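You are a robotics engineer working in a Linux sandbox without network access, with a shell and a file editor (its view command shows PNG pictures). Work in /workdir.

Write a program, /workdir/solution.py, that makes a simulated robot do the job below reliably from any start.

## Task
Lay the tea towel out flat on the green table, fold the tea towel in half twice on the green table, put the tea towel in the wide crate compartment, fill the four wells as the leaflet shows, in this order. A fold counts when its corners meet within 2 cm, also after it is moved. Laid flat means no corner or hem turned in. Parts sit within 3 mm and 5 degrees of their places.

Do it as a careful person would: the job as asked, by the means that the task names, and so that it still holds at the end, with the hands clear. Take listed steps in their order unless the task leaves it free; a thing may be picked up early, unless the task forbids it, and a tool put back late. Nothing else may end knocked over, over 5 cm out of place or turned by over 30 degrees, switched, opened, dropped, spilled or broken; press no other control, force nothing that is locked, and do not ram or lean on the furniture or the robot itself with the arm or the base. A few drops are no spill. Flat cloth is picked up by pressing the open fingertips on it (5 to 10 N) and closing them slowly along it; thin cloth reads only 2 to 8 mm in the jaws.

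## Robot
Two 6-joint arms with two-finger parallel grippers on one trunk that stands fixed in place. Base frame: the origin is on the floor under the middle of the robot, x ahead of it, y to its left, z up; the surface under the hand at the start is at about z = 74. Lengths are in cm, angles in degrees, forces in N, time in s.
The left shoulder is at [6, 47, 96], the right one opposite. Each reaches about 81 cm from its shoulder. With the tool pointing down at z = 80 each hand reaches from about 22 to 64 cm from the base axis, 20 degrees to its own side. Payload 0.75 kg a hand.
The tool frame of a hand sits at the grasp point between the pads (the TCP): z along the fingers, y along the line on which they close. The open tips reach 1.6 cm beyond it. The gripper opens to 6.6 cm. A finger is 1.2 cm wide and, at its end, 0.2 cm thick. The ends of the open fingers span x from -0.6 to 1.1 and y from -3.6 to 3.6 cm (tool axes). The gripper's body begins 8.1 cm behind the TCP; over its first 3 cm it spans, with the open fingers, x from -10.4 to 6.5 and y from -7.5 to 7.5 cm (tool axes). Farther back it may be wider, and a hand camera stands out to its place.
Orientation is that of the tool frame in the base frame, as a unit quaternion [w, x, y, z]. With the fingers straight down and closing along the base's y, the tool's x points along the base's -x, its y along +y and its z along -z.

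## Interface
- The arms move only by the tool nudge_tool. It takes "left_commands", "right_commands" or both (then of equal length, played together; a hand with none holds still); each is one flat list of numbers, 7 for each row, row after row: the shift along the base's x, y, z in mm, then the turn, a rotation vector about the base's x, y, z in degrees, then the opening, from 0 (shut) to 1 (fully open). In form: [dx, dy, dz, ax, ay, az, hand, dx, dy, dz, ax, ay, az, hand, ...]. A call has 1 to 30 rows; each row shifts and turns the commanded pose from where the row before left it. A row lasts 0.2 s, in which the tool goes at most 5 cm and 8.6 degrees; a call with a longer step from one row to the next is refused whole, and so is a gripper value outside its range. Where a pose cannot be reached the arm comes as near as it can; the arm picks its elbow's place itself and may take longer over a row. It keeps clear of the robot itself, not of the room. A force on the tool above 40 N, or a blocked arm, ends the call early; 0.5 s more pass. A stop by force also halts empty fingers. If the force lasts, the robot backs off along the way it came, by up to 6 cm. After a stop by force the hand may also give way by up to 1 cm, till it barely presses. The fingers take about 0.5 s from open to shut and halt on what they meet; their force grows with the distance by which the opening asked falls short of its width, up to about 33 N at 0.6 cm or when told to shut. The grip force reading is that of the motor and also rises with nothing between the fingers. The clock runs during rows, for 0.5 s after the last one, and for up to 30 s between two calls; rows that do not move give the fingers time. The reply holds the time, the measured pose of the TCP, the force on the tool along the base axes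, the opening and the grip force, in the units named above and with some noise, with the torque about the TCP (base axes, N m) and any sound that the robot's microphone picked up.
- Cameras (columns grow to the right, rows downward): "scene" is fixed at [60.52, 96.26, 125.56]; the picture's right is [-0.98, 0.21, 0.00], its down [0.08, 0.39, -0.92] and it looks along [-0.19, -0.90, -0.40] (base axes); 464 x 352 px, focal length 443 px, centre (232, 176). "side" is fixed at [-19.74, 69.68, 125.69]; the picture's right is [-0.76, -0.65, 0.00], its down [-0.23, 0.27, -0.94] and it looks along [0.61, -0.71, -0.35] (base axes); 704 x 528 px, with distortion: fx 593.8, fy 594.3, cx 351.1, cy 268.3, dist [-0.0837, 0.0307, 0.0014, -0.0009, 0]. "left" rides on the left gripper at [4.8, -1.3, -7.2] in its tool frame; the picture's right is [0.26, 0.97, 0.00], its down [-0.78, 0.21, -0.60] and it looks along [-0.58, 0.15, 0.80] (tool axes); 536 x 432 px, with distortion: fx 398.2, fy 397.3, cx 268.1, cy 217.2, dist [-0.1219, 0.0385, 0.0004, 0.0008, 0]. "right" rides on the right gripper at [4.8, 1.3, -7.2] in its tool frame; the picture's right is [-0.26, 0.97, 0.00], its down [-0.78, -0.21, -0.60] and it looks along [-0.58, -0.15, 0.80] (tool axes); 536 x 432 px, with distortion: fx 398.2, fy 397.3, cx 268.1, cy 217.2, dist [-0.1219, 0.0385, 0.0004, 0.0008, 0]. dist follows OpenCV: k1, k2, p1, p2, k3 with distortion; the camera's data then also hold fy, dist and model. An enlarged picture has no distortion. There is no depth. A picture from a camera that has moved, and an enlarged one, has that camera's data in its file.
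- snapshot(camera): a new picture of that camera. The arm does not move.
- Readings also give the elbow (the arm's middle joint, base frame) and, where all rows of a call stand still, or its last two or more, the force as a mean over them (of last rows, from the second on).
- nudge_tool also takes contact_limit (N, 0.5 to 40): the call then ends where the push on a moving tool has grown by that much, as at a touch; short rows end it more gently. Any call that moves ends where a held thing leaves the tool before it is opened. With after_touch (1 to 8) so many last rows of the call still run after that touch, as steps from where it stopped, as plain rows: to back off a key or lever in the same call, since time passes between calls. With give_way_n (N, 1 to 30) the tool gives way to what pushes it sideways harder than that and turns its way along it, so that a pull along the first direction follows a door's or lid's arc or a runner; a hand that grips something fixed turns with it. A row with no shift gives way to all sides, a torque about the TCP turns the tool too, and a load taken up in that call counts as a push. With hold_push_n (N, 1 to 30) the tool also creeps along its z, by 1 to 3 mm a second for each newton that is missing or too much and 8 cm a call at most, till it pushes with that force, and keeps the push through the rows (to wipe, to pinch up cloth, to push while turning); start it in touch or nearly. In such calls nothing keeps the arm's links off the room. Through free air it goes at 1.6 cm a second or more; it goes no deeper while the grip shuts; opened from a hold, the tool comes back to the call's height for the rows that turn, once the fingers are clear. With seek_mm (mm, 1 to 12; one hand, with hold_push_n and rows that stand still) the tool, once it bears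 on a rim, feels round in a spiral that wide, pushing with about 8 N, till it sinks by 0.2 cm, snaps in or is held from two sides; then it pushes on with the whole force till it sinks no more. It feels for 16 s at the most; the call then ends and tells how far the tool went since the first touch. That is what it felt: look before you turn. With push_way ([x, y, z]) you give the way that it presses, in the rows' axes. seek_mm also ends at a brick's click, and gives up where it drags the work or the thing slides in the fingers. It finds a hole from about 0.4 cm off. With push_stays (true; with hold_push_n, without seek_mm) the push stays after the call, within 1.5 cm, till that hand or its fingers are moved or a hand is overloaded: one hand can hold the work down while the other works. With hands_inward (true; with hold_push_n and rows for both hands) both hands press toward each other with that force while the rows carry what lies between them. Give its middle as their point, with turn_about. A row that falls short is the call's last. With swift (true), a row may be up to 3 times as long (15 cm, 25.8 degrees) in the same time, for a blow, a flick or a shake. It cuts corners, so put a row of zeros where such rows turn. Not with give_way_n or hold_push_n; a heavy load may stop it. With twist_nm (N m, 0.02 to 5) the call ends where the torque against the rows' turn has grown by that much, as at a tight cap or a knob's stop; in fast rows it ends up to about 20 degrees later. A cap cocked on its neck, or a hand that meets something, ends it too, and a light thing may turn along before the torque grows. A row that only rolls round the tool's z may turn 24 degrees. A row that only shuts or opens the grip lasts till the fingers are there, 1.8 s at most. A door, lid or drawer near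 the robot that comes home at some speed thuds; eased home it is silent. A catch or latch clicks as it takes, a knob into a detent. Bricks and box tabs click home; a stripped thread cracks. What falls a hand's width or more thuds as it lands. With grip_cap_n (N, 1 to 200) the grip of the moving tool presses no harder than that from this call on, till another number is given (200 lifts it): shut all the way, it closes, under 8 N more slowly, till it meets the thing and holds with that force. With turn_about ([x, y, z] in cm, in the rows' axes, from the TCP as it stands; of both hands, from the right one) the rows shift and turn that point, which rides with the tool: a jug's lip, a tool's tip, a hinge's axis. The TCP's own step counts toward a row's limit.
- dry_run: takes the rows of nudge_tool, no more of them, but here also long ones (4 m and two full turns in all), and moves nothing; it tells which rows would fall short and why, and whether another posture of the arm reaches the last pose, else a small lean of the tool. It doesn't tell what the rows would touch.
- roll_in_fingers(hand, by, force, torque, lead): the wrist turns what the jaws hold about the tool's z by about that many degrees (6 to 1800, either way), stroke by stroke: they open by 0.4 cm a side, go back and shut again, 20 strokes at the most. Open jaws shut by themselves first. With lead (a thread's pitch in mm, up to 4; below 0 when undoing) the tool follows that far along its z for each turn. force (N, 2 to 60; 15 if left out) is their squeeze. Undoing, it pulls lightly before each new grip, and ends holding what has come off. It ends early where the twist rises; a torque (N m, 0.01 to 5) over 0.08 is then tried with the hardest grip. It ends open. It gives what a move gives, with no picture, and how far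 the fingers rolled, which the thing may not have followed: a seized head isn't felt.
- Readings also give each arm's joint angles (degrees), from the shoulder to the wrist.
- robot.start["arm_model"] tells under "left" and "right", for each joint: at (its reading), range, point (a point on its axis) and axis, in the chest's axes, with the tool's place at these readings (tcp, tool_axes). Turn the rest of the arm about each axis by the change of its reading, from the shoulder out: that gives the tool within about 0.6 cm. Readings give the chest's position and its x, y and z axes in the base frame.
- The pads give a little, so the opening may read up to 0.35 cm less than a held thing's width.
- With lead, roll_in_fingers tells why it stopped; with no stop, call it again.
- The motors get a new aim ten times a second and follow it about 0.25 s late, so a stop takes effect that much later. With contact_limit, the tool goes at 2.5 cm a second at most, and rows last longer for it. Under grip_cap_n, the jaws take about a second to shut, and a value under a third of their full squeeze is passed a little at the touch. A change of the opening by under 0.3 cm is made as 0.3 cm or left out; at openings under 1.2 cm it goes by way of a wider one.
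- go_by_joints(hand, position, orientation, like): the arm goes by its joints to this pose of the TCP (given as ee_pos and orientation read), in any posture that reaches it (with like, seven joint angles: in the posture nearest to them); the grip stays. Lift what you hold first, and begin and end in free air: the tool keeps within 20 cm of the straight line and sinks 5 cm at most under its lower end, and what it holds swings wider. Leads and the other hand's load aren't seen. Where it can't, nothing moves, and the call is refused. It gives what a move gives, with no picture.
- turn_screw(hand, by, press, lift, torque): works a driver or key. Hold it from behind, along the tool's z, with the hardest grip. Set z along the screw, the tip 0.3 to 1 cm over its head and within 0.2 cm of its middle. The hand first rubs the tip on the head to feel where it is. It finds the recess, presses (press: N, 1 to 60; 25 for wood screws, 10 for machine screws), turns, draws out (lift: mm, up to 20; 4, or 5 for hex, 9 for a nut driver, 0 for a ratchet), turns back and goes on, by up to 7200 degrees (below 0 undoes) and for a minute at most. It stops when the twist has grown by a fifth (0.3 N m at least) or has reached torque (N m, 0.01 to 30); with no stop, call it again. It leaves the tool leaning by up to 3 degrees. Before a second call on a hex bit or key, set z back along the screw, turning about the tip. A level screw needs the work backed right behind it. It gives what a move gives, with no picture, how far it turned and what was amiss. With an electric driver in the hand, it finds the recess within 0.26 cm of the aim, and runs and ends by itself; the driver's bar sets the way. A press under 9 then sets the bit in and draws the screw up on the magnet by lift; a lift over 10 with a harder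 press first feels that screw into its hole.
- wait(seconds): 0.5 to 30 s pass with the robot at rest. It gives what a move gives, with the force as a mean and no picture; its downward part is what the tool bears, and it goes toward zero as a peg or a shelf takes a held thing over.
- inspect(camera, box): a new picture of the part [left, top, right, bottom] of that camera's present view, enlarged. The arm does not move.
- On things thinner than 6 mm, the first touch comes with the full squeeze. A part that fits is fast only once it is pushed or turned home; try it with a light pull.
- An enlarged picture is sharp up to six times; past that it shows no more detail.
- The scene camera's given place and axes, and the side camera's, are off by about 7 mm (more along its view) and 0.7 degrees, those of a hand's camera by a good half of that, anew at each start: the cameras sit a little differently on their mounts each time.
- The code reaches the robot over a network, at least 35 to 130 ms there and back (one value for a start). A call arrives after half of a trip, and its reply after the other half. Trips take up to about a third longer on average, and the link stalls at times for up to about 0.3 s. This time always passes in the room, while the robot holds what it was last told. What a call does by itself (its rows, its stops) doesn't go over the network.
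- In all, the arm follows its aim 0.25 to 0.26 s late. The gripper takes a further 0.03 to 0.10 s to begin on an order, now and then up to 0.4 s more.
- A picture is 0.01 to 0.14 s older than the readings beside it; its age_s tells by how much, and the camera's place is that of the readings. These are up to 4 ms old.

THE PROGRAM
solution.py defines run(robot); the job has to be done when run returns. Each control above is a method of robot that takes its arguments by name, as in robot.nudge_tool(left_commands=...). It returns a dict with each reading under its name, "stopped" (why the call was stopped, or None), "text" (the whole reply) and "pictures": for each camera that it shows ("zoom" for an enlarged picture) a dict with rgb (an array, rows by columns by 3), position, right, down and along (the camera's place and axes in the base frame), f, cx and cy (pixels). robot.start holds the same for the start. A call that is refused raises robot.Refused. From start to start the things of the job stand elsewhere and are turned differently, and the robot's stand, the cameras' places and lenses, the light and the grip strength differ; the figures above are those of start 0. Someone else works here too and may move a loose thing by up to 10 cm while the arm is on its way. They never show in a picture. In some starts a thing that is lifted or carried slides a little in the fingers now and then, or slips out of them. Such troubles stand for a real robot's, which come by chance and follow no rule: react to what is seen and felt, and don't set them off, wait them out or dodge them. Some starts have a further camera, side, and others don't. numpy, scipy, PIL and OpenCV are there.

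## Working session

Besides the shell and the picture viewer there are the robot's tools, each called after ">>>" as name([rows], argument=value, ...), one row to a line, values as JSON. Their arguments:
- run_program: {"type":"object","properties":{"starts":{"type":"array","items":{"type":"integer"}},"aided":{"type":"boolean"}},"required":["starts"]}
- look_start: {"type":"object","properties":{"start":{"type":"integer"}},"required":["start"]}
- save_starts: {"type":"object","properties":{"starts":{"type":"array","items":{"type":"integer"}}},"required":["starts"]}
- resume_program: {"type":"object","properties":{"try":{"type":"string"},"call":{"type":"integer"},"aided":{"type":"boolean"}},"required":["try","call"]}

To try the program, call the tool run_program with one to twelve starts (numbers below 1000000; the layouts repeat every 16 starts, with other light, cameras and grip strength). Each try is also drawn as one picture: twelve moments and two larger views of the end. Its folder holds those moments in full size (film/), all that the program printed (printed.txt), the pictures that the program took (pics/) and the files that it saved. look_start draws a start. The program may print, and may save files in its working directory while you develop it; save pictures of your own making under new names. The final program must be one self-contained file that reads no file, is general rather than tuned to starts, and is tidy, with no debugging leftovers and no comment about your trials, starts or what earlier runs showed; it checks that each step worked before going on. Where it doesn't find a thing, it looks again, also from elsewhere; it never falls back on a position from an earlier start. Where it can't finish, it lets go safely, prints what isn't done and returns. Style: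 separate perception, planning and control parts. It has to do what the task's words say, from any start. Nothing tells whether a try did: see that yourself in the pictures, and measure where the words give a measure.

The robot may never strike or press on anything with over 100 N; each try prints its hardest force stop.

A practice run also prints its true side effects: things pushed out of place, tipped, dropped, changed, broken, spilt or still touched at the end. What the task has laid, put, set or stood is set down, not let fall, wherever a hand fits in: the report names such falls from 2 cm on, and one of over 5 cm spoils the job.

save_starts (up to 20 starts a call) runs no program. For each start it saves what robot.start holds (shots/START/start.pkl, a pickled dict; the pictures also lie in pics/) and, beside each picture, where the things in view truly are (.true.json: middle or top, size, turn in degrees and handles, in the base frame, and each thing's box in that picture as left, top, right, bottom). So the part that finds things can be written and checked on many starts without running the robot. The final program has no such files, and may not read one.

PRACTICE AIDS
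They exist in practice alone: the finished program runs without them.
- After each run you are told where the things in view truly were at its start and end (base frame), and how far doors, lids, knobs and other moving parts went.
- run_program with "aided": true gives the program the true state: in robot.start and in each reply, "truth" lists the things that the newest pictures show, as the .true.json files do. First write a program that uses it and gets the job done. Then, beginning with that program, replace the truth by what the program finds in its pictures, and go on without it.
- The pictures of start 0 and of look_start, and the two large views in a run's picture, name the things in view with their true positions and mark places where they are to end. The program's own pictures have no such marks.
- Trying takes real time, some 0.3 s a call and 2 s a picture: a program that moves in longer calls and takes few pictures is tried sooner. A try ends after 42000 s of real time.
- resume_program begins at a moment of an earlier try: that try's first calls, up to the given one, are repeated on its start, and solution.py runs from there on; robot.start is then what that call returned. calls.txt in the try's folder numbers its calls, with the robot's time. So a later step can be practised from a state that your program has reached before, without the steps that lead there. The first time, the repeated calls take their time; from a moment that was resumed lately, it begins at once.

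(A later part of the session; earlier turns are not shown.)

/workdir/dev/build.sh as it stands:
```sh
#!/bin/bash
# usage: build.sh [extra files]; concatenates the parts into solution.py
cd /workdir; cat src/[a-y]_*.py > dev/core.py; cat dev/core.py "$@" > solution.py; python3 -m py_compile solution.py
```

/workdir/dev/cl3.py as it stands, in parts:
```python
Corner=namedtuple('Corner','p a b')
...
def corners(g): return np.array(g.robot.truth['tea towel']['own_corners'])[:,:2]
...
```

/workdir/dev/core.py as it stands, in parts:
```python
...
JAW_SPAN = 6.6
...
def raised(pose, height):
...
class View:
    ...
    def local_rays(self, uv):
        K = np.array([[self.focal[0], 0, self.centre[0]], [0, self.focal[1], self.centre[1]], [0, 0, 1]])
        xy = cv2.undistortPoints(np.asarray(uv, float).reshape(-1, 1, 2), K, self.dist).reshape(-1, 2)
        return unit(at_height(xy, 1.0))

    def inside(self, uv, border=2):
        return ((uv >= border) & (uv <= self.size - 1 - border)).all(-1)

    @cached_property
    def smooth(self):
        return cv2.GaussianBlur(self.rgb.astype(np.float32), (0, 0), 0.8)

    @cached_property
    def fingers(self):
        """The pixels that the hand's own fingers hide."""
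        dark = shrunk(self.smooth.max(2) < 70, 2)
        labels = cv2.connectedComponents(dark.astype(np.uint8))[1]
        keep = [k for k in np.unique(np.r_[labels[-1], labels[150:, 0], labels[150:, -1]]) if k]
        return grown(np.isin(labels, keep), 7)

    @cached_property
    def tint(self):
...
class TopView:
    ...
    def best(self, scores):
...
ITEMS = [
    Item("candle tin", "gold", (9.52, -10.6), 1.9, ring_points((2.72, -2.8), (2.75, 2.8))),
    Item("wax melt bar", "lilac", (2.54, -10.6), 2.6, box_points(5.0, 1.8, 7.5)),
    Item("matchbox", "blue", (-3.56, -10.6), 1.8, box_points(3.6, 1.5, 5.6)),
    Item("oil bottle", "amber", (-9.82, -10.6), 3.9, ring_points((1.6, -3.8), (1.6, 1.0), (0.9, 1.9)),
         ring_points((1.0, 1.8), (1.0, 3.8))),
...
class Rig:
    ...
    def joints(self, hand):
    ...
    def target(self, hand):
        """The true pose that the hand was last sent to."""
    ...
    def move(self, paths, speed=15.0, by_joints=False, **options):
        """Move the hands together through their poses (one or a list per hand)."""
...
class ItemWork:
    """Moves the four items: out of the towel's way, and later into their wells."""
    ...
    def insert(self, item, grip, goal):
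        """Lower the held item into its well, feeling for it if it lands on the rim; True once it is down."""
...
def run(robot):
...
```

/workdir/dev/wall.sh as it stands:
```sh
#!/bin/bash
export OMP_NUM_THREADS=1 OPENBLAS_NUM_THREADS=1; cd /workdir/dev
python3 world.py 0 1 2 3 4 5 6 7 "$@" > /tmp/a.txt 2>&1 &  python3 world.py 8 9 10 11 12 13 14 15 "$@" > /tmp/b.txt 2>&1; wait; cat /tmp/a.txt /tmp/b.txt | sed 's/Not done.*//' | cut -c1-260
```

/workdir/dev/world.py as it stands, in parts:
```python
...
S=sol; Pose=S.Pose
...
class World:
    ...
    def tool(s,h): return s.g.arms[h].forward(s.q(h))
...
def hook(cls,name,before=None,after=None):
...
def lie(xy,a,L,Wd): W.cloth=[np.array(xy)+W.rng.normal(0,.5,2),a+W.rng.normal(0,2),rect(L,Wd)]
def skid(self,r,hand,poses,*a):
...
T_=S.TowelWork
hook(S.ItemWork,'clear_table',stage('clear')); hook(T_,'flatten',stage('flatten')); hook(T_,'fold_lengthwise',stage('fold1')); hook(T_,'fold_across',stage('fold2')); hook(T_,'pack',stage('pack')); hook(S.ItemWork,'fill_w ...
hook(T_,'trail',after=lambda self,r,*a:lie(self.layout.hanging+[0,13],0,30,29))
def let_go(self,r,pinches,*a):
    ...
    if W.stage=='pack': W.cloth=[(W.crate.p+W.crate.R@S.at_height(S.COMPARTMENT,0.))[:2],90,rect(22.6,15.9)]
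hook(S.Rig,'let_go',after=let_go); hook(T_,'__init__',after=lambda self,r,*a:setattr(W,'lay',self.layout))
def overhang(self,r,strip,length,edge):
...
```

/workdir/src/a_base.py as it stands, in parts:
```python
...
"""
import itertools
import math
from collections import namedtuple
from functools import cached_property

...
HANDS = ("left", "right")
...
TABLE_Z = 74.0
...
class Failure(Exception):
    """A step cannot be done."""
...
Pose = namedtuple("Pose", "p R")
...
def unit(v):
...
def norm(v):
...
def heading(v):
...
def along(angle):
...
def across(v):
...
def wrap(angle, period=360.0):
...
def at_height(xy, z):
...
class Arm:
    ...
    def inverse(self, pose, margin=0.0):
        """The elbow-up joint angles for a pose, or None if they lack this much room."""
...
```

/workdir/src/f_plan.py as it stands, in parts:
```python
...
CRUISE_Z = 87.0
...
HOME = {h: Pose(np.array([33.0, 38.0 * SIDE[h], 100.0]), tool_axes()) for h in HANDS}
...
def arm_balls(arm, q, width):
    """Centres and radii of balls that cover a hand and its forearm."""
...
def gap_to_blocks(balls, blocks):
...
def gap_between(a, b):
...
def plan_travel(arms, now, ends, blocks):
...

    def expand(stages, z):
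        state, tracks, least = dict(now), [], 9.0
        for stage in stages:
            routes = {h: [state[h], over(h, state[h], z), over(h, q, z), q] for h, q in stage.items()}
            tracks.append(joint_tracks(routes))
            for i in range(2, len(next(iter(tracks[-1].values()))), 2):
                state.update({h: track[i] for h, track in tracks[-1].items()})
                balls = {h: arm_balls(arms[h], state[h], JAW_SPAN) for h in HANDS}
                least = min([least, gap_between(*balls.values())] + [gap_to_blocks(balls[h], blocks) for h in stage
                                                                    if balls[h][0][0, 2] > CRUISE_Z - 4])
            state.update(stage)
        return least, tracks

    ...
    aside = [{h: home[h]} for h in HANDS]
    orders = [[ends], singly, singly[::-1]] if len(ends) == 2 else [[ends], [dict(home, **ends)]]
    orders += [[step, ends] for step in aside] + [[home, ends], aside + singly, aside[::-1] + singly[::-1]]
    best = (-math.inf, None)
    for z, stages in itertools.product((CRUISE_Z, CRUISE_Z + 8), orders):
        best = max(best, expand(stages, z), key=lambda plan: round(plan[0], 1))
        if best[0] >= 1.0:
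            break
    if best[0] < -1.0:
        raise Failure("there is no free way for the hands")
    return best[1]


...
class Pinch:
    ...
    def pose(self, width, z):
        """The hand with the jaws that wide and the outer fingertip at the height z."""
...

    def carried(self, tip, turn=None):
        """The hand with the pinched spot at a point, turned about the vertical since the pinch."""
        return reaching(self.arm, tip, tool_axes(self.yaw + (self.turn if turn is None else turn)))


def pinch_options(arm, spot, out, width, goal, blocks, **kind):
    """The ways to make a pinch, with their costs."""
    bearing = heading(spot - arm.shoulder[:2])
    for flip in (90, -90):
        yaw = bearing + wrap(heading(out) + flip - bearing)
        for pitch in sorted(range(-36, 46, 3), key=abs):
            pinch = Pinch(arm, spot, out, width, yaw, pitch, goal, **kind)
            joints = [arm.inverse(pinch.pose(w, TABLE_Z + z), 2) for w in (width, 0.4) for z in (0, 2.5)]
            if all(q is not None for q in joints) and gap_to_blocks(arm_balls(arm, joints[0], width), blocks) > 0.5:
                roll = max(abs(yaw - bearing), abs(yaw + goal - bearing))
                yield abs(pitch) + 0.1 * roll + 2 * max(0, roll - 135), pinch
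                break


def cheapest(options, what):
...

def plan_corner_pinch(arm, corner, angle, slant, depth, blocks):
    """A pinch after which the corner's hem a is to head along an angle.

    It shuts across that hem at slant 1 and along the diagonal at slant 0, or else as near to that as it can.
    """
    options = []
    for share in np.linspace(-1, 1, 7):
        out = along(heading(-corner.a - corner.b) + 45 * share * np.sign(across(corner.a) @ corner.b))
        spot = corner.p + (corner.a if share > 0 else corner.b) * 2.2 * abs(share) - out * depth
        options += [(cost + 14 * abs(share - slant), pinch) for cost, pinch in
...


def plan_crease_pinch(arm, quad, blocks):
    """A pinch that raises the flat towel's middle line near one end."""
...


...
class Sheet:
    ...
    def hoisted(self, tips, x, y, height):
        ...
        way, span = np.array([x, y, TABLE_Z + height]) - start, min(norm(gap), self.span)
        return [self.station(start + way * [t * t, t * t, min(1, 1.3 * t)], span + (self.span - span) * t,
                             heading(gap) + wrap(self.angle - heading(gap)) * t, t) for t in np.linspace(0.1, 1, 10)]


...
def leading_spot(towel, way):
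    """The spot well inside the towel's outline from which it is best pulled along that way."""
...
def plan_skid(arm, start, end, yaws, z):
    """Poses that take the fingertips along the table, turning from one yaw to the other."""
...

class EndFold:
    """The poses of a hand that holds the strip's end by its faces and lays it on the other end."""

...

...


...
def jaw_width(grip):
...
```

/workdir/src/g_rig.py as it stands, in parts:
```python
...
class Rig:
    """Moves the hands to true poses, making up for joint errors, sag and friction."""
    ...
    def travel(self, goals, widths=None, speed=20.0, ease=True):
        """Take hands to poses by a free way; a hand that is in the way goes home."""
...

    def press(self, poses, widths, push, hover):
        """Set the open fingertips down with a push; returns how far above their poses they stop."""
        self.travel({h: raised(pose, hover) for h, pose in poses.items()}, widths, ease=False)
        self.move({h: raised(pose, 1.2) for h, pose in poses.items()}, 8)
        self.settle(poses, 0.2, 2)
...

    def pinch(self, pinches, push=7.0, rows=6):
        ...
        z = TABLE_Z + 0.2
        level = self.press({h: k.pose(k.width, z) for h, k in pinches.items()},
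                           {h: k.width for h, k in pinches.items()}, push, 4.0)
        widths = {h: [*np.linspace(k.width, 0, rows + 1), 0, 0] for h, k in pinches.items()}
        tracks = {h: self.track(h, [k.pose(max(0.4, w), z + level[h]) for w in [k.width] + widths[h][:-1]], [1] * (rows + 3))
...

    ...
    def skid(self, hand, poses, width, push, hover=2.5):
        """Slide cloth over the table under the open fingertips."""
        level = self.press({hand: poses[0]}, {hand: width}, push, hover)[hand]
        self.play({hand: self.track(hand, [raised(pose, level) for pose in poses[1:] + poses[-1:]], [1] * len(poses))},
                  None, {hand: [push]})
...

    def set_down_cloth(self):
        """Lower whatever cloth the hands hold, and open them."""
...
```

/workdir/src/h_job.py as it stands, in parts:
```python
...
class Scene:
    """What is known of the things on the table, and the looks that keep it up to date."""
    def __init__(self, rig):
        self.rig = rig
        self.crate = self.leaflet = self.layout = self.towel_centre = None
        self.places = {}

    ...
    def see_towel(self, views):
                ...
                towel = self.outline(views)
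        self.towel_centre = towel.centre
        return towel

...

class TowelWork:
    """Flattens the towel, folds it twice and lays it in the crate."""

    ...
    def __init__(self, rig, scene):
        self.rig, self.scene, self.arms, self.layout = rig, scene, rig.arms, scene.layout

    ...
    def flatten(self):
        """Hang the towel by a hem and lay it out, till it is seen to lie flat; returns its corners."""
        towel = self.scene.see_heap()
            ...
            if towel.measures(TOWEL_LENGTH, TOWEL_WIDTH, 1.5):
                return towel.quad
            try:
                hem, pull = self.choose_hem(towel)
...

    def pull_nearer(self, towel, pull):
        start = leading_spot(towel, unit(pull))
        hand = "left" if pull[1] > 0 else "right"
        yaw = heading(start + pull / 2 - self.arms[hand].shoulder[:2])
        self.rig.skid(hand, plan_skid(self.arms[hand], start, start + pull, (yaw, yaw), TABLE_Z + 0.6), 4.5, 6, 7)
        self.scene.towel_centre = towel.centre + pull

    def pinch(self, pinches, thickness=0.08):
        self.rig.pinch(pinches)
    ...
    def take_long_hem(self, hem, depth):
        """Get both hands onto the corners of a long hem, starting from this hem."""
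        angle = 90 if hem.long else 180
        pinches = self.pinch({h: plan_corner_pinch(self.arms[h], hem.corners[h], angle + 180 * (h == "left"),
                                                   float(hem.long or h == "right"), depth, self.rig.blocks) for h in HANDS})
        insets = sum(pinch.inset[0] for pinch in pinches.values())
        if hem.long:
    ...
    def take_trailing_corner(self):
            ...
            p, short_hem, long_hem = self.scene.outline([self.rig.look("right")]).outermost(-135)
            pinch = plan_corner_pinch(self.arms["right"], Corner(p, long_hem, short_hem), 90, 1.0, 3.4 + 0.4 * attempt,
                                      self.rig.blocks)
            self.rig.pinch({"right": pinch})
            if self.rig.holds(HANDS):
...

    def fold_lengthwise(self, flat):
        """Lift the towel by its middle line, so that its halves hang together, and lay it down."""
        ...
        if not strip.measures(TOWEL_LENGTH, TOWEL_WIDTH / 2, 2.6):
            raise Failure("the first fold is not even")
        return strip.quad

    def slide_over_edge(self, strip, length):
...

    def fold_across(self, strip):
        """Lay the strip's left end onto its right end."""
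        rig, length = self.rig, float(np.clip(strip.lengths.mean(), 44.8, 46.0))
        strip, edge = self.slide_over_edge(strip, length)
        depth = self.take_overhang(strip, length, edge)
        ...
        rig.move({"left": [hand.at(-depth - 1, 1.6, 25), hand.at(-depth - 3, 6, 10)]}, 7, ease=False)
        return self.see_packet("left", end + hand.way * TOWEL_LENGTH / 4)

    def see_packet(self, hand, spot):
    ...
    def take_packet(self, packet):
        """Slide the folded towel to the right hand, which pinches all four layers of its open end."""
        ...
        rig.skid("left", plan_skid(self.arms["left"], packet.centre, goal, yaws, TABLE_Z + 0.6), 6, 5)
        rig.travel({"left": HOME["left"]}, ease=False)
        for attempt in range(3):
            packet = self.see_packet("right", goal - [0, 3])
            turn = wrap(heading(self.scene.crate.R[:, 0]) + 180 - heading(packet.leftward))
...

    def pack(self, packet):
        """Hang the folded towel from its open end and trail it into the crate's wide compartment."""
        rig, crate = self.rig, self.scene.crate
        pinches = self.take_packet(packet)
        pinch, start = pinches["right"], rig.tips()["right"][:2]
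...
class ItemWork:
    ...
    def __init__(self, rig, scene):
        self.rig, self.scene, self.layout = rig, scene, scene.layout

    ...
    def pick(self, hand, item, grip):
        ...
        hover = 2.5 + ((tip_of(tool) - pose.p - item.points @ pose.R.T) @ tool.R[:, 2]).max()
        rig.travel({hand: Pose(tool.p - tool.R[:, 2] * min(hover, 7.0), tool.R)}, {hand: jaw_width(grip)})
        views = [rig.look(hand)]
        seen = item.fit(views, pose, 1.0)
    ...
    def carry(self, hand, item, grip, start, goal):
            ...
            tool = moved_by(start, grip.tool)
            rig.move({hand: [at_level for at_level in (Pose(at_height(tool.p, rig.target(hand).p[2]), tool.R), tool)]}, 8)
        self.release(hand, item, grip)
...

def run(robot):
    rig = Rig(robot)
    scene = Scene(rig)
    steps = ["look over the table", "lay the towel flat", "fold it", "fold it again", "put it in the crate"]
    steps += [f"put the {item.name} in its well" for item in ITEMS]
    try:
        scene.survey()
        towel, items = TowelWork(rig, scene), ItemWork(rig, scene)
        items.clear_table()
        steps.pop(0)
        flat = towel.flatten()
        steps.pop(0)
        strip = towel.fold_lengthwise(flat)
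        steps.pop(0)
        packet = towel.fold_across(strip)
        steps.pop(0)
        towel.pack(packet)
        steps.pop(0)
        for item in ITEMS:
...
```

```bash
cd /workdir; python3 - <<'E'
p='src/f_plan.py'; s=open(p).read()
old=s[s.index("def plan_corner_pinch("):s.index("def plan_crease_pinch(")]
new='''def corner_pinches(arm, corner, angle, slant, depth, blocks):
    """Pinches after which the corner's hem a is to head along an angle, with their costs.

    The best shuts across that hem at slant 1, and along the diagonal at slant 0.
    """
    for share in np.linspace(-1, 1, 7):
        out = along(heading(-corner.a - corner.b) + 45 * share * np.sign(across(corner.a) @ corner.b))
        spot = corner.p + (corner.a if share > 0 else corner.b) * 2.2 * abs(share) - out * depth
        for cost, pinch in pinch_options(arm, spot, out, depth + 1.4, wrap(angle - heading(corner.a)), blocks):
            pinch.inset = np.array([corner.a, corner.b]) @ (spot - corner.p)
            yield cost + 14 * abs(share - slant), pinch


def plan_hem_pinches(arms, hem, depth, blocks):
    """Pinches on both corners of a hem that keep the hands apart."""
    angle = 90 if hem.long else 180
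    options = [corner_pinches(arms[h], hem.corners[h], angle + 180 * (h == "left"), float(hem.long or h == "right"),
                              depth, blocks) for h in HANDS]
    return cheapest(((a_cost + b_cost + 8 * max(0, 2 - gap_between(a.balls, b.balls)), {"left": a, "right": b})
                     for (a_cost, a), (b_cost, b) in itertools.product(*options)), "pinch the towel's corners")


'''
s=s.replace(old,new)
s=s.replace('''    def carried(self, tip, turn=None):
        """The hand with the pinched spot at a point, turned about the vertical since the pinch."""''','''    @cached_property
    def balls(self):
        return arm_balls(self.arm, self.arm.inverse(self.pose(self.width, TABLE_Z)), self.width)

    def carried(self, tip, turn=None):
        """The hand with the pinched spot at a point, turned about the vertical since the pinch."""''')
s=s.replace("gap_to_blocks(arm_balls(arm, joints[0], width), blocks) > 0.5:\n                roll","gap_to_blocks(pinch.balls, blocks) > 0.5:\n                roll")
s=s.replace("span + (self.span - span) * t,\n","span + (self.span - span) * min(1, 1.6 * t),\n")
s=s.replace('''class EndFold:''','''def plan_towel_slide(arms, towel, pull):
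    """The hand that slides the heaped towel by as much of the pull as it can, and its poses."""
    start = leading_spot(towel, unit(pull))
    for end in (start + pull * share for share in (1.0, 0.8, 0.6, 0.4)):
        for hand in sorted(HANDS, key=lambda h: norm(np.array([start, end]) - arms[h].shoulder[:2]).max()):
            yaw = heading((start + end) / 2 - arms[hand].shoulder[:2])
            with contextlib.suppress(Failure):
                return hand, plan_skid(arms[hand], start, end, (yaw, yaw), TABLE_Z + 0.6)
    raise Failure("the towel is out of reach")


class EndFold:''')
open(p,'w').write(s)
p='src/a_base.py'; s=open(p).read()
s=s.replace("import itertools\n","import contextlib\nimport itertools\n").replace("from functools import cached_property","from functools import cached_property, partial")
open(p,'w').write(s)
p='src/h_job.py'; s=open(p).read()
old=s[s.index("    def pull_nearer("):s.index("    def pinch(self, pinches, thickness")]
new='''    def pull_nearer(self, towel, pull):
        hand, poses = plan_towel_slide(self.arms, towel, pull)
        self.rig.skid(hand, poses, 4.5, 6, 7)
        self.scene.towel_centre = towel.centre + (poses[-1].p - poses[0].p)[:2]

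'''
s=s.replace(old,new)
s=s.replace('''        angle = 90 if hem.long else 180
        pinches = self.pinch({h: plan_corner_pinch(self.arms[h], hem.corners[h], angle + 180 * (h == "left"),
                                                   float(hem.long or h == "right"), depth, self.rig.blocks) for h in HANDS})
''','''        pinches = self.pinch(plan_hem_pinches(self.arms, hem, depth, self.rig.blocks))
''')
s=s.replace('''            pinch = plan_corner_pinch(self.arms["right"], Corner(p, long_hem, short_hem), 90, 1.0, 3.4 + 0.4 * attempt,
                                      self.rig.blocks)
''','''            pinch = cheapest(corner_pinches(self.arms["right"], Corner(p, long_hem, short_hem), 90, 1.0,
                                            3.4 + 0.4 * attempt, self.rig.blocks), "pinch the towel's corner")
''')
s=s.replace('''            rig.move({hand: [at_level for at_level in (Pose(at_height(tool.p, rig.target(hand).p[2]), tool.R), tool)]}, 8)''','''            rig.move({hand: [Pose(at_height(tool.p, rig.target(hand).p[2]), tool.R), tool]}, 8)''')
open(p,'w').write(s)
E
dev/build.sh; dev/wall.sh | grep -v wells; sed -n 1,200p dev/cl3.py | grep -n "def both" -A14; sed -n 1,200p dev/cl3.py | grep -n "def start_up" -A16
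```

```text
== start 0
  t 462 cpu 16 calls 219 pics 53 [26, 74, 143, 166, 214, 262, 308, 360, 413] {('well matchbox', 'oil bottle'): 0.6}
== start 1
  t 471 cpu 18 calls 218 pics 52 [26, 95, 153, 175, 222, 271, 319, 369, 421] {}
== start 2
  t 463 cpu 17 calls 224 pics 54 [25, 96, 171, 194, 242, 290, 337, 380, 420] {('flatten', 'stand'): 0.2}
  near stand ['run', 'flatten', 'take_long_hem', 'pinch', 'pinch', [50.0, 7.0, 73.0], [28.0, -3.0, 73.0]]
== start 3
  t 446 cpu 14 calls 218 pics 52 [26, 93, 151, 174, 222, 270, 313, 359, 400] {}
== start 4
  t 472 cpu 16 calls 226 pics 54 [26, 89, 162, 184, 232, 280, 327, 375, 421] {}
== start 5
  t 429 cpu 15 calls 205 pics 51 [25, 77, 135, 158, 206, 254, 300, 346, 387] {('well candle tin', 'matchbox'): 0.8}
== start 6
  t 454 cpu 13 calls 211 pics 51 [27, 83, 139, 161, 209, 257, 303, 353, 405] {('well matchbox', 'oil bottle'): 0.5}
== start 7
  t 474 cpu 13 calls 225 pics 54 [26, 91, 160, 182, 230, 278, 324, 373, 425] {('flatten', 'hands'): -0.3, ('well wax melt bar', 'candle tin'): 0.8}
  near hands ['take_long_hem', 'trail', 'carry', 'move', 'follow', [55.0, 10.0, 77.0], [47.0, -5.0, 77.0]]
== start 8
  t 466 cpu 15 calls 214 pics 53 [26, 82, 154, 177, 223, 272, 319, 367, 417] {}
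== start 9
  t 477 cpu 15 calls 226 pics 54 [26, 94, 165, 188, 236, 284, 329, 377, 427] {}
== start 10
  t 463 cpu 17 calls 217 pics 53 [26, 80, 149, 172, 220, 268, 315, 365, 413] {('well wax melt bar', 'candle tin'): 0.6}
== start 11
  t 492 cpu 14 calls 229 pics 57 [26, 103, 177, 200, 248, 296, 343, 392, 442] {}
== start 12
  t 467 cpu 16 calls 224 pics 54 [26, 89, 158, 181, 229, 277, 322, 371, 417] {('flatten', 'hands'): -0.2}
  near hands ['take_long_hem', 'trail', 'carry', 'move', 'follow', [54.0, 9.0, 77.0], [46.0, -6.0, 77.0]]
== start 13
  Failure t=108 there is no free way for the hands ['flatten', 'see_heap', 'look', 'travel', 'plan_travel']
  Failure t=108 there is no free way for the hands ['flatten', 'see_heap', 'look', 'travel', 'plan_travel']
Stopped: there is no free way for the hands. 
  Failure t=108 there is no free way for the hands ['<module>', 'run', 'travel', 'plan_travel']
Traceback (most recent call last):
  File "/workdir/dev/world.py", line 123, in <module>
    try: S.run(W)
         ~~~~~^^^
  File "/workdir/solution.py", line 1913, in run
    rig.travel(HOME, ease=False)
    ~~~~~~~~~~^^^^^^^^^^^^^^^^^^
  File "/workdir/solution.py", line 1345, in travel
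    stages = plan_travel(self.arms, self.goal, ends, self.blocks)
  File "/workdir/solution.py", line 901, in plan_travel
    raise Failure("there is no free way for the hands")
sol.Failure: there is no free way for the hands

  t 108 cpu 7 calls 56 pics 26 [26, 92] {('flatten', 'hands'): -3.9}
  near hands ['flatten', 'pull_nearer', 'skid', 'move', 'follow', [36.0, 1.0, 98.0], [43.0, 12.0, 82.0]]
== start 14
  t 485 cpu 14 calls 225 pics 54 [26, 93, 168, 191, 238, 288, 334, 385, 433] {('flatten', 'stand'): 0.3, ('well wax melt bar', 'oil bottle'): 0.7}
  near stand ['run', 'flatten', 'take_long_hem', 'pinch', 'pinch', [48.0, 4.0, 73.0], [30.0, -10.0, 73.0]]
== start 15
  t 464 cpu 14 calls 216 pics 53 [26, 78, 148, 170, 218, 266, 313, 361, 414] {}
5:def both(g,tag):
6-    if 'side' in g.robot.start['pictures']: g.robot.snapshot(camera='side')
7-    return tw(g,tag)
8-def corners(g): return np.array(g.robot.truth['tea towel']['own_corners'])[:,:2]
9-def rep(g,hands,tag):
10-    for h in hands:
11-        a,b=g.pose(h),g.target(h); g.robot.say(tag,h[0],'tip',tip_of(a),'err',tip_of(a)-tip_of(b),'op',g.opening(h))
12-def corner_pinch(g,h,c,want,k=0,swings=range(-45,46,15),inner=3.4,sweep=1.0):
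13-    """c.a is the hem to hang from; want is the heading that it is to take"""
14-    m=unit(c.a+c.b); turn=wrap(want-heading(c.a)); opts=[]; side=np.sign(across(c.a)@c.b)
15-    for sw in swings:
16-        out=along(heading(-m)+sw*side); e=c.p+m*2.2+out*1.556/math.cos(math.radians(45-abs(sw))); i=inner+.4*k-.6*abs(sw)/45
17-        opts+=[(cost+.3*abs(sw),p) for cost,p in pinch_options(g.arms[h],e-out*i,out,i+1.4,g.blocks,turn,sweep=sweep)]
18-    if not opts: raise Failure('no pinch %s %s'%(h,c.p))
19-    p=min(opts,key=lambda o:o[0])[1]; p.corner=c; p.inset=np.array([(p.spot-c.p)@c.a,(p.spot-c.p)@c.b]); p.want=turn; return p
50:def start_up(robot):
51-    g=Rig(robot); N=int(os.getcwd().split('start')[-1]); S=N%16
52-    for h in HANDS: g.arms[h].errors=np.array(CAL[N][h]); g.resync(h)
53-    g.blocks+=[Block((42,-34),0,(14,14.4),77.6),Block((73.5,-25),6,(9.7,21),100.5,.5)]
54-    g.travel({h:Pose(np.array([34,SIDE[h]*25,100.]),tool_axes(0)) for h in HANDS},ease=False)
55-    for n,to in {3:[('blue matchbox',(66,42)),('wax melt bar',(59,50)),('candle tin',(38,49))],5:[('blue matchbox',(66,38)),('wax melt bar',(48,50)),('small oil bottle',(36,50))]}[S]:
56-        park(g,n,to)
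57-        if n=='candle tin':
58-            g.travel({'left':viewing_pose('left',(44,38,74),40,tool_axes(0,-10))}); g.look('left')
59-            if norm(np.array(robot.truth[n]['centre'][:2])-to)>4: park(g,n,to)
60-    return g,S,(N//16)*2+(S==5)
61-def flatten(g,S,sweep,y=9.5,drop=1.5):
62-    outs={3:(65,-105),5:(62,-108)}[S]; tw(g,'parked')
63-    def make(h,k):
64-        o=outs[h=='right']; s=SIDE[h]; return corner_pinch(g,h,Corner(corners(g)[2 if s>0 else 3],along(o-135*s),along(o+135*s)),-90*s,k,sweep=sweep)
65-    G=sure(g,make,HANDS); T={h:G[h].want for h in G}
66-    g.carry(G,hoist(g,G,np.array([29.5,-2]),118.5,25),18,rest=3); tw(g,'hang')
```

```bash
cd /workdir/dev; cat > /tmp/pull.py <<'E'
import sys; sys.path.insert(0,'/workdir/dev')
import world
from world import *
class Done(Exception): pass
f=S.plan_hem_pinches
def ph(arms,hem,d,b):
    G=f(arms,hem,d,b); cb=[S.arm_balls(k.arm,k.arm.inverse(k.carried(S.at_height(k.spot+k.out*0,77.))),.4) for k in G.values()]
    print(W.n,'gap %.1f %.1f'%(S.gap_between(*[k.balls for k in G.values()]),S.gap_between(*cb)),[(k.spot.round(),round(k.yaw),k.pitch,round(k.goal),k.inset.round(1)) for k in G.values()]); raise Done
S.plan_hem_pinches=ph
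S.ItemWork.clear_table=lambda s:None
for n in range(16):
    W=world.W=World(n); W.times=[]
    try: S.run(W)
    except Done: pass
    except S.Failure: pass
E
python3 /tmp/pull.py | sed 's/array//g'; grep -n "def tw" -A8 cl*.py | head -24
```

```text
0 gap 9.3 4.7 [(([51.,  8.]), 123, -6, 72, ([2.3, 3.3])), (([ 46., -10.]), 11, 0, 154, ([2.3, 3.3]))]
1 gap 10.4 7.4 [(([51., -1.]), -18, 24, 48, ([2.4, 2.9])), (([ 51., -20.]), 41, 0, 124, ([2.3, 3.3]))]
2 gap 9.0 5.8 [(([47.,  7.]), -87, 0, 132, ([2.4, 2.4])), (([29., -0.]), 158, 3, -158, ([2.2, 3.4]))]
3 gap 7.6 3.5 [(([54., 11.]), -20, 3, 65, ([2.4, 2.4])), (([46., -7.]), 37, 0, 143, ([2.2, 3.4]))]
4 gap 6.9 3.0 [(([49.,  7.]), -71, 3, 116, ([2.4, 2.4])), (([33., -1.]), 151, 0, -151, ([2.2, 3.4]))]
5 gap 9.9 6.5 [(([60., 17.]), -29, 9, 74, ([2.4, 2.4])), (([51., -2.]), 40, 12, 140, ([2.2, 3.4]))]
6 gap 9.2 6.7 [(([47., -1.]), -6, 15, 51, ([2.4, 2.4])), (([ 47., -20.]), 45, 0, 120, ([2.3, 3.3]))]
7 gap 3.8 0.1 [(([54.,  9.]), -19, 6, 64, ([2.4, 2.4])), (([45., -6.]), 41, 0, 139, ([2.2, 3.4]))]
  Failure t=47 there is no way to pinch the towel's corners ['flatten', 'take_long_hem', 'ph', 'plan_hem_pinches', 'cheapest']
  Failure t=55 there is no way to pinch the towel's corners ['flatten', 'take_long_hem', 'ph', 'plan_hem_pinches', 'cheapest']
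  Failure t=62 there is no way to pinch the towel's corners ['flatten', 'take_long_hem', 'ph', 'plan_hem_pinches', 'cheapest']
  Failure t=70 there is no way to pinch the towel's corners ['flatten', 'take_long_hem', 'ph', 'plan_hem_pinches', 'cheapest']
  Failure t=78 there is no way to pinch the towel's corners ['flatten', 'take_long_hem', 'ph', 'plan_hem_pinches', 'cheapest']
  Failure t=86 there is no way to pinch the towel's corners ['flatten', 'take_long_hem', 'ph', 'plan_hem_pinches', 'cheapest']
  Failure t=94 there is no way to pinch the towel's corners ['flatten', 'take_long_hem', 'ph', 'plan_hem_pinches', 'cheapest']
  Failure t=101 the towel does not lie flat ['<module>', 'run', 'flatten']
Stopped: the towel does not lie flat. Not done: lay the towel flat, fold it, fold it again, put it in the crate, put the candle tin in its well, put the wax melt bar in its well, put the matchbox in its well, put the oil bottle in its well.
9 gap 5.4 2.5 [(([50.,  5.]), -18, 6, 63, ([2.4, 2.4])), (([33., -4.]), 3, 0, 177, ([2.2, 3.4]))]
10 gap 8.1 4.0 [(([52.,  8.]), -26, 6, 71, ([2.4, 2.4])), (([ 46., -10.]), 11, 0, 154, ([2.3, 3.3]))]
11 gap 5.5 2.5 [(([50.,  3.]), -19, 9, 64, ([2.4, 2.4])), (([33., -6.]), 1, 0, 179, ([2.2, 3.4]))]
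12 gap 3.6 0.0 [(([54.,  9.]), -15, 6, 60, ([2.4, 2.4])), (([45., -6.]), 41, 0, 139, ([2.2, 3.4]))]
  Failure t=41 there is no free way for the hands ['flatten', 'see_heap', 'look', 'travel', 'plan_travel']
  Failure t=41 there is no free way for the hands ['flatten', 'see_heap', 'look', 'travel', 'plan_travel']
Stopped: there is no free way for the hands. Not done: lay the towel flat, fold it, fold it again, put it in the crate, put the candle tin in its well, put the wax melt bar in its well, put the matchbox in its well, put the oil bottle in its well.
  Failure t=41 there is no free way for the hands ['<module>', 'run', 'travel', 'plan_travel']
14 gap 9.2 4.7 [(([46.,  2.]), -65, 6, 80, ([2.3, 3.3])), (([30., -7.]), 179, 0, -179, ([2.2, 3.4]))]
15 gap 4.4 0.6 [(([52., 11.]), -79, 6, 79, ([2.2, 3.4])), (([44., -8.]), 37, 0, 143, ([2.2, 3.4]))]
cl.py:28:def tw(g,tag):
cl.py-29-    g.robot.snapshot(camera='scene'); T=g.robot.truth['tea towel']
cl.py-30-    g.robot.say(tag,'open',T['lies_open'],'top',T['top_z'],T['own_corners']); return np.array(T['own_corners'])[:,:2]
cl.py-31-def pinch(g,G,push=7,look=True,rows=6,above=9):
cl.py-32-    g.move({h:upright(g,h,G[h]['P'].p+[0,0,above],G[h]['yaw'],G[h].get('least',0)) for h in G},by_joints=True,widths={h:G[h]['w'] for h in G},ease=False)
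cl.py-33-    g.move({h:raised(G[h]['P'],1.2) for h in G},speed=10); g.settle(G,.25,1)
cl.py-34-    g.move({h:raised(G[h]['P'],-.3) for h in G},speed=5,ease=False); report(g,'touch')
cl.py-35-    tracks={}
cl.py-36-    for h in G:
--
cl3.py:2:def tw(g,tag):
cl3.py-3-    g.robot.snapshot(camera='scene'); T=g.robot.truth['tea towel']
cl3.py-4-    g.robot.say(tag,'open',T['lies_open'],'top',T['top_z'],T['own_corners']); return np.array(T['own_corners'])[:,:2]
cl3.py-5-def both(g,tag):
cl3.py-6-    if 'side' in g.robot.start['pictures']: g.robot.snapshot(camera='side')
cl3.py-7-    return tw(g,tag)
cl3.py-8-def corners(g): return np.array(g.robot.truth['tea towel']['own_corners'])[:,:2]
cl3.py-9-def rep(g,hands,tag):
cl3.py-10-    for h in hands:
```

```bash
cd /workdir; python3 - <<'E'
p='src/f_plan.py'; s=open(p).read()
s=s.replace('''    def balls(self):
        return arm_balls(self.arm, self.arm.inverse(self.pose(self.width, TABLE_Z)), self.width)
''','''    def balls(self):
        """The room that the hand takes when it has lifted the cloth."""
        return arm_balls(self.arm, self.arm.inverse(self.carried(at_height(self.spot, TABLE_Z + 3))), 0.4)
''')
s=s.replace("gap_to_blocks(pinch.balls, blocks) > 0.5:\n                roll","gap_to_blocks(arm_balls(arm, joints[0], width), blocks) > 0.5:\n                roll")
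s=s.replace('''    def expand(stages, z):
        state, tracks, least = dict(now), [], 9.0
''','''    def gap(state, moving):
        balls = {h: arm_balls(arms[h], state[h], JAW_SPAN) for h in HANDS}
        return min([gap_between(*balls.values())]
                   + [gap_to_blocks(balls[h], blocks) for h in moving if balls[h][0][0, 2] > CRUISE_Z - 4])

    def expand(stages, z):
        state, tracks, least = dict(now), [], 9.0
''')
old=s[s.index("                balls = {h: arm_balls(arms[h], state[h], JAW_SPAN) for h in HANDS}\n                least"):s.index("            state.update(stage)")]
s=s.replace(old,"                least = min(least, gap(state, stage))\n")
s=s.replace("    if best[0] < -1.0:\n","    if best[0] < min(0.0, gap(now, HANDS)) - 1.0:\n")
open(p,'w').write(s)
p='src/g_rig.py'; s=open(p).read()
s=s.replace('''        level = self.press({hand: poses[0]}, {hand: width}, push, hover)[hand]
''','''        self.travel(dict(HOME, **{hand: raised(poses[0], hover)}), {hand: width}, ease=False)
        level = self.press({hand: poses[0]}, push)[hand]
''')
s=s.replace('''    def press(self, poses, widths, push, hover):''','''    def press(self, poses, push):''').replace('''        self.travel({h: raised(pose, hover) for h, pose in poses.items()}, widths, ease=False)
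''','')
s=s.replace('''        level = self.press({h: k.pose(k.width, z) for h, k in pinches.items()},
                           {h: k.width for h, k in pinches.items()}, push, 4.0)
''','''        self.travel({h: k.pose(k.width, z + 4) for h, k in pinches.items()}, {h: k.width for h, k in pinches.items()}, ease=False)
        level = self.press({h: k.pose(k.width, z) for h, k in pinches.items()}, push)
''')
open(p,'w').write(s)
p='src/h_job.py'; s=open(p).read()
s=s.replace('''        rig.travel({hand: Pose(tool.p - tool.R[:, 2] * min(hover, 7.0), tool.R)}, {hand: jaw_width(grip)})
''','''        rig.travel(dict(HOME, **{hand: Pose(tool.p - tool.R[:, 2] * min(hover, 7.0), tool.R)}), {hand: jaw_width(grip)})
''')
old=s[s.index("def run(robot):"):]
new='''def run(robot):
    rig = Rig(robot)
    scene = Scene(rig)
    towel, items = TowelWork(rig, scene), ItemWork(rig, scene)
    steps = [("find the things", scene.survey), ("make room for the towel", items.clear_table),
             ("lay the towel flat", towel.flatten), ("fold it", towel.fold_lengthwise),
             ("fold it again", towel.fold_across), ("put it in the crate", towel.pack)]
    steps += [(f"put the {item.name} in its well", partial(items.fill_well, item)) for item in ITEMS]
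    for done, (_, step) in enumerate(steps):
        try:
            step()
        except (Failure, robot.Refused) as trouble:
            print(f"Stopped: {trouble}. Not done: {', '.join(name for name, _ in steps[done:])}.")
            break
    with contextlib.suppress(Failure, robot.Refused):
        rig.set_down_cloth()
        rig.travel(HOME, ease=False)
'''
s=s.replace(old,new)
# shared state through the scene
s=s.replace("self.rig, self.scene, self.arms, self.layout = rig, scene, rig.arms, scene.layout","self.rig, self.scene, self.arms = rig, scene, rig.arms")
s=s.replace("self.rig, self.scene, self.layout = rig, scene, scene.layout","self.rig, self.scene = rig, scene")
i=s.index("class TowelWork"); s=s[:i]+s[i:].replace("self.layout","self.scene.layout")
s=s.replace("self.crate = self.leaflet = self.layout = self.towel_centre = None","self.crate = self.leaflet = self.layout = self.towel = self.towel_centre = None")
s=s.replace("        self.towel_centre = towel.centre\n        return towel","        self.towel, self.towel_centre = towel, towel.centre\n        return towel")
s=s.replace("till it is seen to lie flat; returns its corners.","till it is seen to lie flat.").replace("                return towel.quad\n","                return\n")
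s=s.replace("    def fold_lengthwise(self, flat):","    def fold_lengthwise(self):").replace("        rig, x, y = self.rig, 28 + self.scene.layout.shift, self.scene.layout.towel_y\n","        rig, flat, x, y = self.rig, self.scene.towel.quad, 28 + self.scene.layout.shift, self.scene.layout.towel_y\n")
s=s.replace('''            raise Failure("the first fold is not even")
        return strip.quad
''','''            raise Failure("the first fold is not even")
''')
s=s.replace("    def fold_across(self, strip):","    def fold_across(self):").replace("        rig, length = self.rig, float(np.clip(strip.lengths.mean(), 44.8, 46.0))\n","        rig, strip = self.rig, self.scene.towel.quad\n        length = float(np.clip(strip.lengths.mean(), 44.8, 46.0))\n")
s=s.replace('        return self.see_packet("left", end','        self.see_packet("left", end')
s=s.replace("    def pack(self, packet):","    def pack(self):").replace("pinches = self.take_packet(packet)","pinches = self.take_packet(self.scene.towel.quad)")
s=s.replace('''        rig.travel({"left": HOME["left"]}, ease=False)
        for attempt in range(3):
            packet''','''        rig.travel({"left": HOME["left"]}, ease=False)
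        for attempt in range(3):
            packet''')
open(p,'w').write(s)
p='dev/world.py'; s=open(p).read()
s=s.replace("lie(self.layout.hanging","lie(self.scene.layout.hanging").replace("hook(T_,'__init__',after=lambda self,r,*a:setattr(W,'lay',self.layout))","hook(S.Scene,'survey',after=lambda self,r,*a:setattr(W,'lay',self.layout))")
open(p,'w').write(s)
E
dev/build.sh; dev/wall.sh slip
```

```text
== start 0
  released candle tin from 5.5 slip
  Failure t=321 the candle tin is not in sight ['<module>', 'run', 'fill_well', 'carry', 'find_item']
Stopped: the candle tin is not in sight. 
  t 324 cpu 12 calls 147 pics 54 [26, 74, 145, 168, 216, 264] {}
  wells [1.16, 92.54, 96.41, 89.82]
== start 1
  released candle tin from 9.5 slip
  Failure t=329 there is no way to move the candle tin ['<module>', 'run', 'fill_well', 'shift']
Stopped: there is no way to move the candle tin. 
  t 332 cpu 15 calls 150 pics 55 [26, 95, 178, 201, 248, 297] {}
  wells [96.33, 95.52, 93.61, 89.67]
== start 2
  released candle tin from 9.5 slip
  Failure t=294 there is no way to move the candle tin ['<module>', 'run', 'fill_well', 'shift']
Stopped: there is no way to move the candle tin. 
  t 296 cpu 16 calls 133 pics 44 [25, 97, 173, 197, 245, 294] {('flatten', 'stand'): 0.2}
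  wells [91.47, 85.46, 92.78, 92.9]
  near stand ['run', 'flatten', 'take_long_hem', 'pinch', 'pinch', [50.0, 7.0, 73.0], [28.0, -3.0, 73.0]]
== start 3
  released candle tin from 5.5 slip
  released candle tin from 5.2 slip
  released candle tin from -4.5 
  released wax melt bar from 5.5 slip
  Failure t=446 the wax melt bar is not in sight ['<module>', 'run', 'fill_well', 'carry', 'find_item']
Stopped: the wax melt bar is not in sight. 
  t 449 cpu 20 calls 203 pics 73 [26, 93, 151, 175, 223, 271, 389] {}
  wells [0.1, 6.09, 91.24, 94.06]
== start 4
  released candle tin from 5.5 slip
  released candle tin from 6.8 slip
  released candle tin from 5.5 slip
  released candle tin from 2.8 slip
  released matchbox from 5.5 slip
  released matchbox from 5.5 slip
  t 672 cpu 27 calls 319 pics 110 [26, 107, 180, 203, 251, 299, 453, 500, 624] {('well wax melt bar', 'candle tin'): 0.7}
  wells [0.03, 0.03, 0.25, 0.15]
== start 5
  Failure t=81 the right hand cannot reach [51. -2. 77.] ['cheapest', '<genexpr>', '__get__', 'balls', 'carried', 'reaching']
  Failure t=82 the right hand cannot reach [51. -2. 77.] ['cheapest', '<genexpr>', '__get__', 'balls', 'carried', 'reaching']
  Failure t=83 the right hand cannot reach [50. -2. 77.] ['cheapest', '<genexpr>', '__get__', 'balls', 'carried', 'reaching']
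  Failure t=84 the right hand cannot reach [50. -2. 77.] ['cheapest', '<genexpr>', '__get__', 'balls', 'carried', 'reaching']
  Failure t=86 the right hand cannot reach [50. -1. 77.] ['cheapest', '<genexpr>', '__get__', 'balls', 'carried', 'reaching']
  Failure t=87 the right hand cannot reach [50. -1. 77.] ['cheapest', '<genexpr>', '__get__', 'balls', 'carried', 'reaching']
  Failure t=88 the right hand cannot reach [50. -1. 77.] ['cheapest', '<genexpr>', '__get__', 'balls', 'carried', 'reaching']
  Failure t=143 the towel does not lie flat ['<module>', 'run', 'flatten']
Stopped: the towel does not lie flat. 
  t 147 cpu 13 calls 70 pics 44 [25, 77] {}
  wells [93.31, 94.12, 88.53, 89.73]
== start 6
  released matchbox from 9.5 slip
  released candle tin from 6.8 slip
  Failure t=91 the right hand cannot reach [ 48. -20.  77.] ['cheapest', '<genexpr>', '__get__', 'balls', 'carried', 'reaching']
  Failure t=92 the right hand cannot reach [ 48. -20.  77.] ['cheapest', '<genexpr>', '__get__', 'balls', 'carried', 'reaching']
  Failure t=94 the left hand cannot reach [46. -2. 77.] ['cheapest', '<genexpr>', '__get__', 'balls', 'carried', 'reaching']
  Failure t=95 the right hand cannot reach [ 48. -20.  77.] ['cheapest', '<genexpr>', '__get__', 'balls', 'carried', 'reaching']
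  Failure t=275 there is no way to move the candle tin ['<module>', 'run', 'fill_well', 'shift']
Stopped: there is no way to move the candle tin. 
  t 277 cpu 15 calls 123 pics 52 [27, 87, 148, 171, 218, 267] {}
  wells [96.27, 90.73, 95.97, 89.54]
== start 7
  Failure t=107 the left hand cannot reach [54. 10. 77.] ['cheapest', '<genexpr>', '__get__', 'balls', 'carried', 'reaching']
  Failure t=108 the right hand cannot reach [46. -5. 77.] ['cheapest', '<genexpr>', '__get__', 'balls', 'carried', 'reaching']
  Failure t=109 the right hand cannot reach [46. -5. 77.] ['cheapest', '<genexpr>', '__get__', 'balls', 'carried', 'reaching']
  Failure t=111 the right hand cannot reach [46. -5. 77.] ['cheapest', '<genexpr>', '__get__', 'balls', 'carried', 'reaching']
  Failure t=112 the right hand cannot reach [46. -5. 77.] ['cheapest', '<genexpr>', '__get__', 'balls', 'carried', 'reaching']
  Failure t=113 the right hand cannot reach [46. -4. 77.] ['cheapest', '<genexpr>', '__get__', 'balls', 'carried', 'reaching']
  Failure t=114 the right hand cannot reach [46. -4. 77.] ['cheapest', '<genexpr>', '__get__', 'balls', 'carried', 'reaching']
  Failure t=115 the towel does not lie flat ['<module>', 'run', 'flatten']
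Stopped: the towel does not lie flat. 
  t 118 cpu 10 calls 65 pics 42 [26, 91] {}
  wells [85.63, 95.62, 93.79, 89.78]
== start 8
  Failure t=99 the left hand cannot reach [54. 11. 77.] ['cheapest', '<genexpr>', '__get__', 'balls', 'carried', 'reaching']
  Failure t=100 the left hand cannot reach [54. 11. 77.] ['cheapest', '<genexpr>', '__get__', 'balls', 'carried', 'reaching']
  Failure t=101 the left hand cannot reach [54. 11. 77.] ['cheapest', '<genexpr>', '__get__', 'balls', 'carried', 'reaching']
  Failure t=102 the left hand cannot reach [54. 11. 77.] ['cheapest', '<genexpr>', '__get__', 'balls', 'carried', 'reaching']
  Failure t=104 the left hand cannot reach [54. 11. 77.] ['cheapest', '<genexpr>', '__get__', 'balls', 'carried', 'reaching']
  Failure t=105 the left hand cannot reach [54. 11. 77.] ['cheapest', '<genexpr>', '__get__', 'balls', 'carried', 'reaching']
  Failure t=106 the left hand cannot reach [54. 11. 77.] ['cheapest', '<genexpr>', '__get__', 'balls', 'carried', 'reaching']
  Failure t=107 the towel does not lie flat ['<module>', 'run', 'flatten']
Stopped: the towel does not lie flat. 
  t 110 cpu 11 calls 55 pics 41 [26, 82] {}
  wells [91.27, 95.22, 98.5, 87.72]
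== start 9
  released wax melt bar from 5.5 slip
  released wax melt bar from 2.4 slip
  released wax melt bar from -2.3 
  released wax melt bar from 5.5 slip
  Failure t=453 the wax melt bar is not in sight ['<module>', 'run', 'fill_well', 'carry', 'find_item']
Stopped: the wax melt bar is not in sight. 
  t 457 cpu 19 calls 208 pics 71 [26, 94, 166, 189, 237, 285, 331] {('flatten', 'hands'): 0.7}
  wells [0.04, 3.54, 88.59, 95.45]
== start 10
  released wax melt bar from 2.5 slip
  Failure t=60 there is no way to move the wax melt bar ['<module>', 'run', 'clear_table', 'shift']
Stopped: there is no way to move the wax melt bar. 
  t 62 cpu 6 calls 32 pics 24 [26] {}
  wells [95.06, 81.08, 92.85, 63.15]
== start 11
  released wax melt bar from 2.5 slip
  Failure t=43 there is no way to move the wax melt bar ['<module>', 'run', 'clear_table', 'shift']
Stopped: there is no way to move the wax melt bar. 
  t 45 cpu 5 calls 22 pics 23 [26] {}
  wells [73.19, 81.0, 78.0, 82.45]
== start 12
  released wax melt bar from 7.9 slip
  Failure t=84 there is no way to move the wax melt bar ['<module>', 'run', 'clear_table', 'shift']
Stopped: there is no way to move the wax melt bar. 
  t 88 cpu 7 calls 46 pics 33 [26] {}
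  wells [87.16, 86.83, 96.39, 72.33]
== start 13
  released matchbox from 5.5 slip
  released candle tin from 9.5 slip
  Failure t=319 there is no way to move the candle tin ['<module>', 'run', 'fill_well', 'shift']
Stopped: there is no way to move the candle tin. 
  t 322 cpu 15 calls 145 pics 53 [26, 92, 168, 190, 237, 286] {}
  wells [95.81, 87.32, 96.55, 96.99]
== start 14
  released candle tin from 2.9 slip
  Failure t=357 the candle tin is not in sight ['<module>', 'run', 'fill_well', 'carry', 'find_item']
Stopped: the candle tin is not in sight. 
  t 361 cpu 16 calls 163 pics 55 [26, 93, 168, 191, 238, 288] {('flatten', 'stand'): 0.4}
  wells [3.14, 91.28, 97.25, 101.85]
  near stand ['run', 'flatten', 'take_long_hem', 'pinch', 'pinch', [48.0, 4.0, 73.0], [30.0, -10.0, 73.0]]
== start 15
  released matchbox from 9.5 slip
  released matchbox from 4.8 slip
  Failure t=133 the left hand cannot reach [52.  9. 77.] ['cheapest', '<genexpr>', '__get__', 'balls', 'carried', 'reaching']
  Failure t=134 the left hand cannot reach [52.  8. 77.] ['cheapest', '<genexpr>', '__get__', 'balls', 'carried', 'reaching']
  Failure t=136 the left hand cannot reach [52.  8. 77.] ['cheapest', '<genexpr>', '__get__', 'balls', 'carried', 'reaching']
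  Failure t=137 the left hand cannot reach [52.  8. 77.] ['cheapest', '<genexpr>', '__get__', 'balls', 'carried', 'reaching']
  Failure t=138 the left hand cannot reach [52.  8. 77.] ['cheapest', '<genexpr>', '__get__', 'balls', 'carried', 'reaching']
  Failure t=139 the left hand cannot reach [52.  8. 77.] ['cheapest', '<genexpr>', '__get__', 'balls', 'carried', 'reaching']
  Failure t=140 the left hand cannot reach [52.  8. 77.] ['cheapest', '<genexpr>', '__get__', 'balls', 'carried', 'reaching']
  Failure t=142 the towel does not lie flat ['<module>', 'run', 'flatten']
Stopped: the towel does not lie flat. 
  t 144 cpu 11 calls 77 pics 47 [26, 117] {}
  wells [93.26, 86.18, 98.96, 93.71]
```

```bash
cd /workdir/runs; grep -h -o "NOTE.*" */dev.txt | sed 's/[0-9.-]\+/N/g' | cut -c1-150 | sort | uniq -c | sort -rn | head -12; grep -l -i "left the\|slip\|lost" */dev.txt | tr '\n' ' '
```

```text
     64 NOTE nudge_tool ['head pan, tilt: [N, N]']
     23 NOTE nudge_tool ['stopped: stopped in row N (left hand): the held thing left the tool; the commanded pose is now the measured one']
     16 NOTE nudge_tool ["right hand out of reach, approached as far as the arm can: row N (row N: the arm would meet the robot's body; short by N cm and "]
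     14 NOTE nudge_tool ['stops so far: N, the hardest at N N']
     13 NOTE nudge_tool ['stopped: stopped in row N (left hand): the arm was blocked (hand on the other arm); the commanded pose is now the measured one']
     12 NOTE nudge_tool ["left hand out of reach, approached as far as the arm can: row N (row N: the arm would meet the robot's body; short by N cm and N"]
      9 NOTE nudge_tool ['stopped: stopped in row N (right hand): the held thing left the tool; the commanded pose is now the measured one']
      4 NOTE nudge_tool ["left hand out of reach, approached as far as the arm can: row N (row N: the arm would meet the robot's body; short by N cm and N", '
      3 NOTE nudge_tool ["stopped: stopped in row N (left hand): the arm was blocked (hand on the robot's body); the commanded pose is now the measured one", 
      2 NOTE nudge_tool ['stopped: stopped in row N (left hand): the held thing left the tool; the commanded pose is now the measured one', 'heard: thud']
      2 NOTE nudge_tool ['stopped: stopped in row N (left hand): the arm was blocked (hand on the other arm); the commanded pose is now the measured one', 'le
      2 NOTE nudge_tool ['left hand out of reach, approached as far as the arm can: row N (row N: the arm would meet the other arm; short by N cm and N ']
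005_start1/dev.txt 008_start5/dev.txt 009_start15/dev.txt 010_start15/dev.txt 010_start3/dev.txt 010_start5/dev.txt 011_start3/dev.txt 011_start37/dev.txt 011_start53/dev.txt 011_start69/dev.txt 012_start19/dev.txt 012_start51/dev.txt 012_start67/dev.txt 012_start83/dev.txt 013_start21/dev.txt 013_start5/dev.txt 013_start53/dev.txt 013_start83/dev.txt 014_start37/dev.txt 014_start51/dev.txt 015_start51/dev.txt 015_start67/dev.txt 015_start85/dev.txt 016_start21/dev.txt 016_start37/dev.txt 016_start51/dev.txt 016_start85/dev.txt 017_start83/dev.txt 018_start53/dev.txt 018_start85/dev.txt 019_start21/dev.txt 
```

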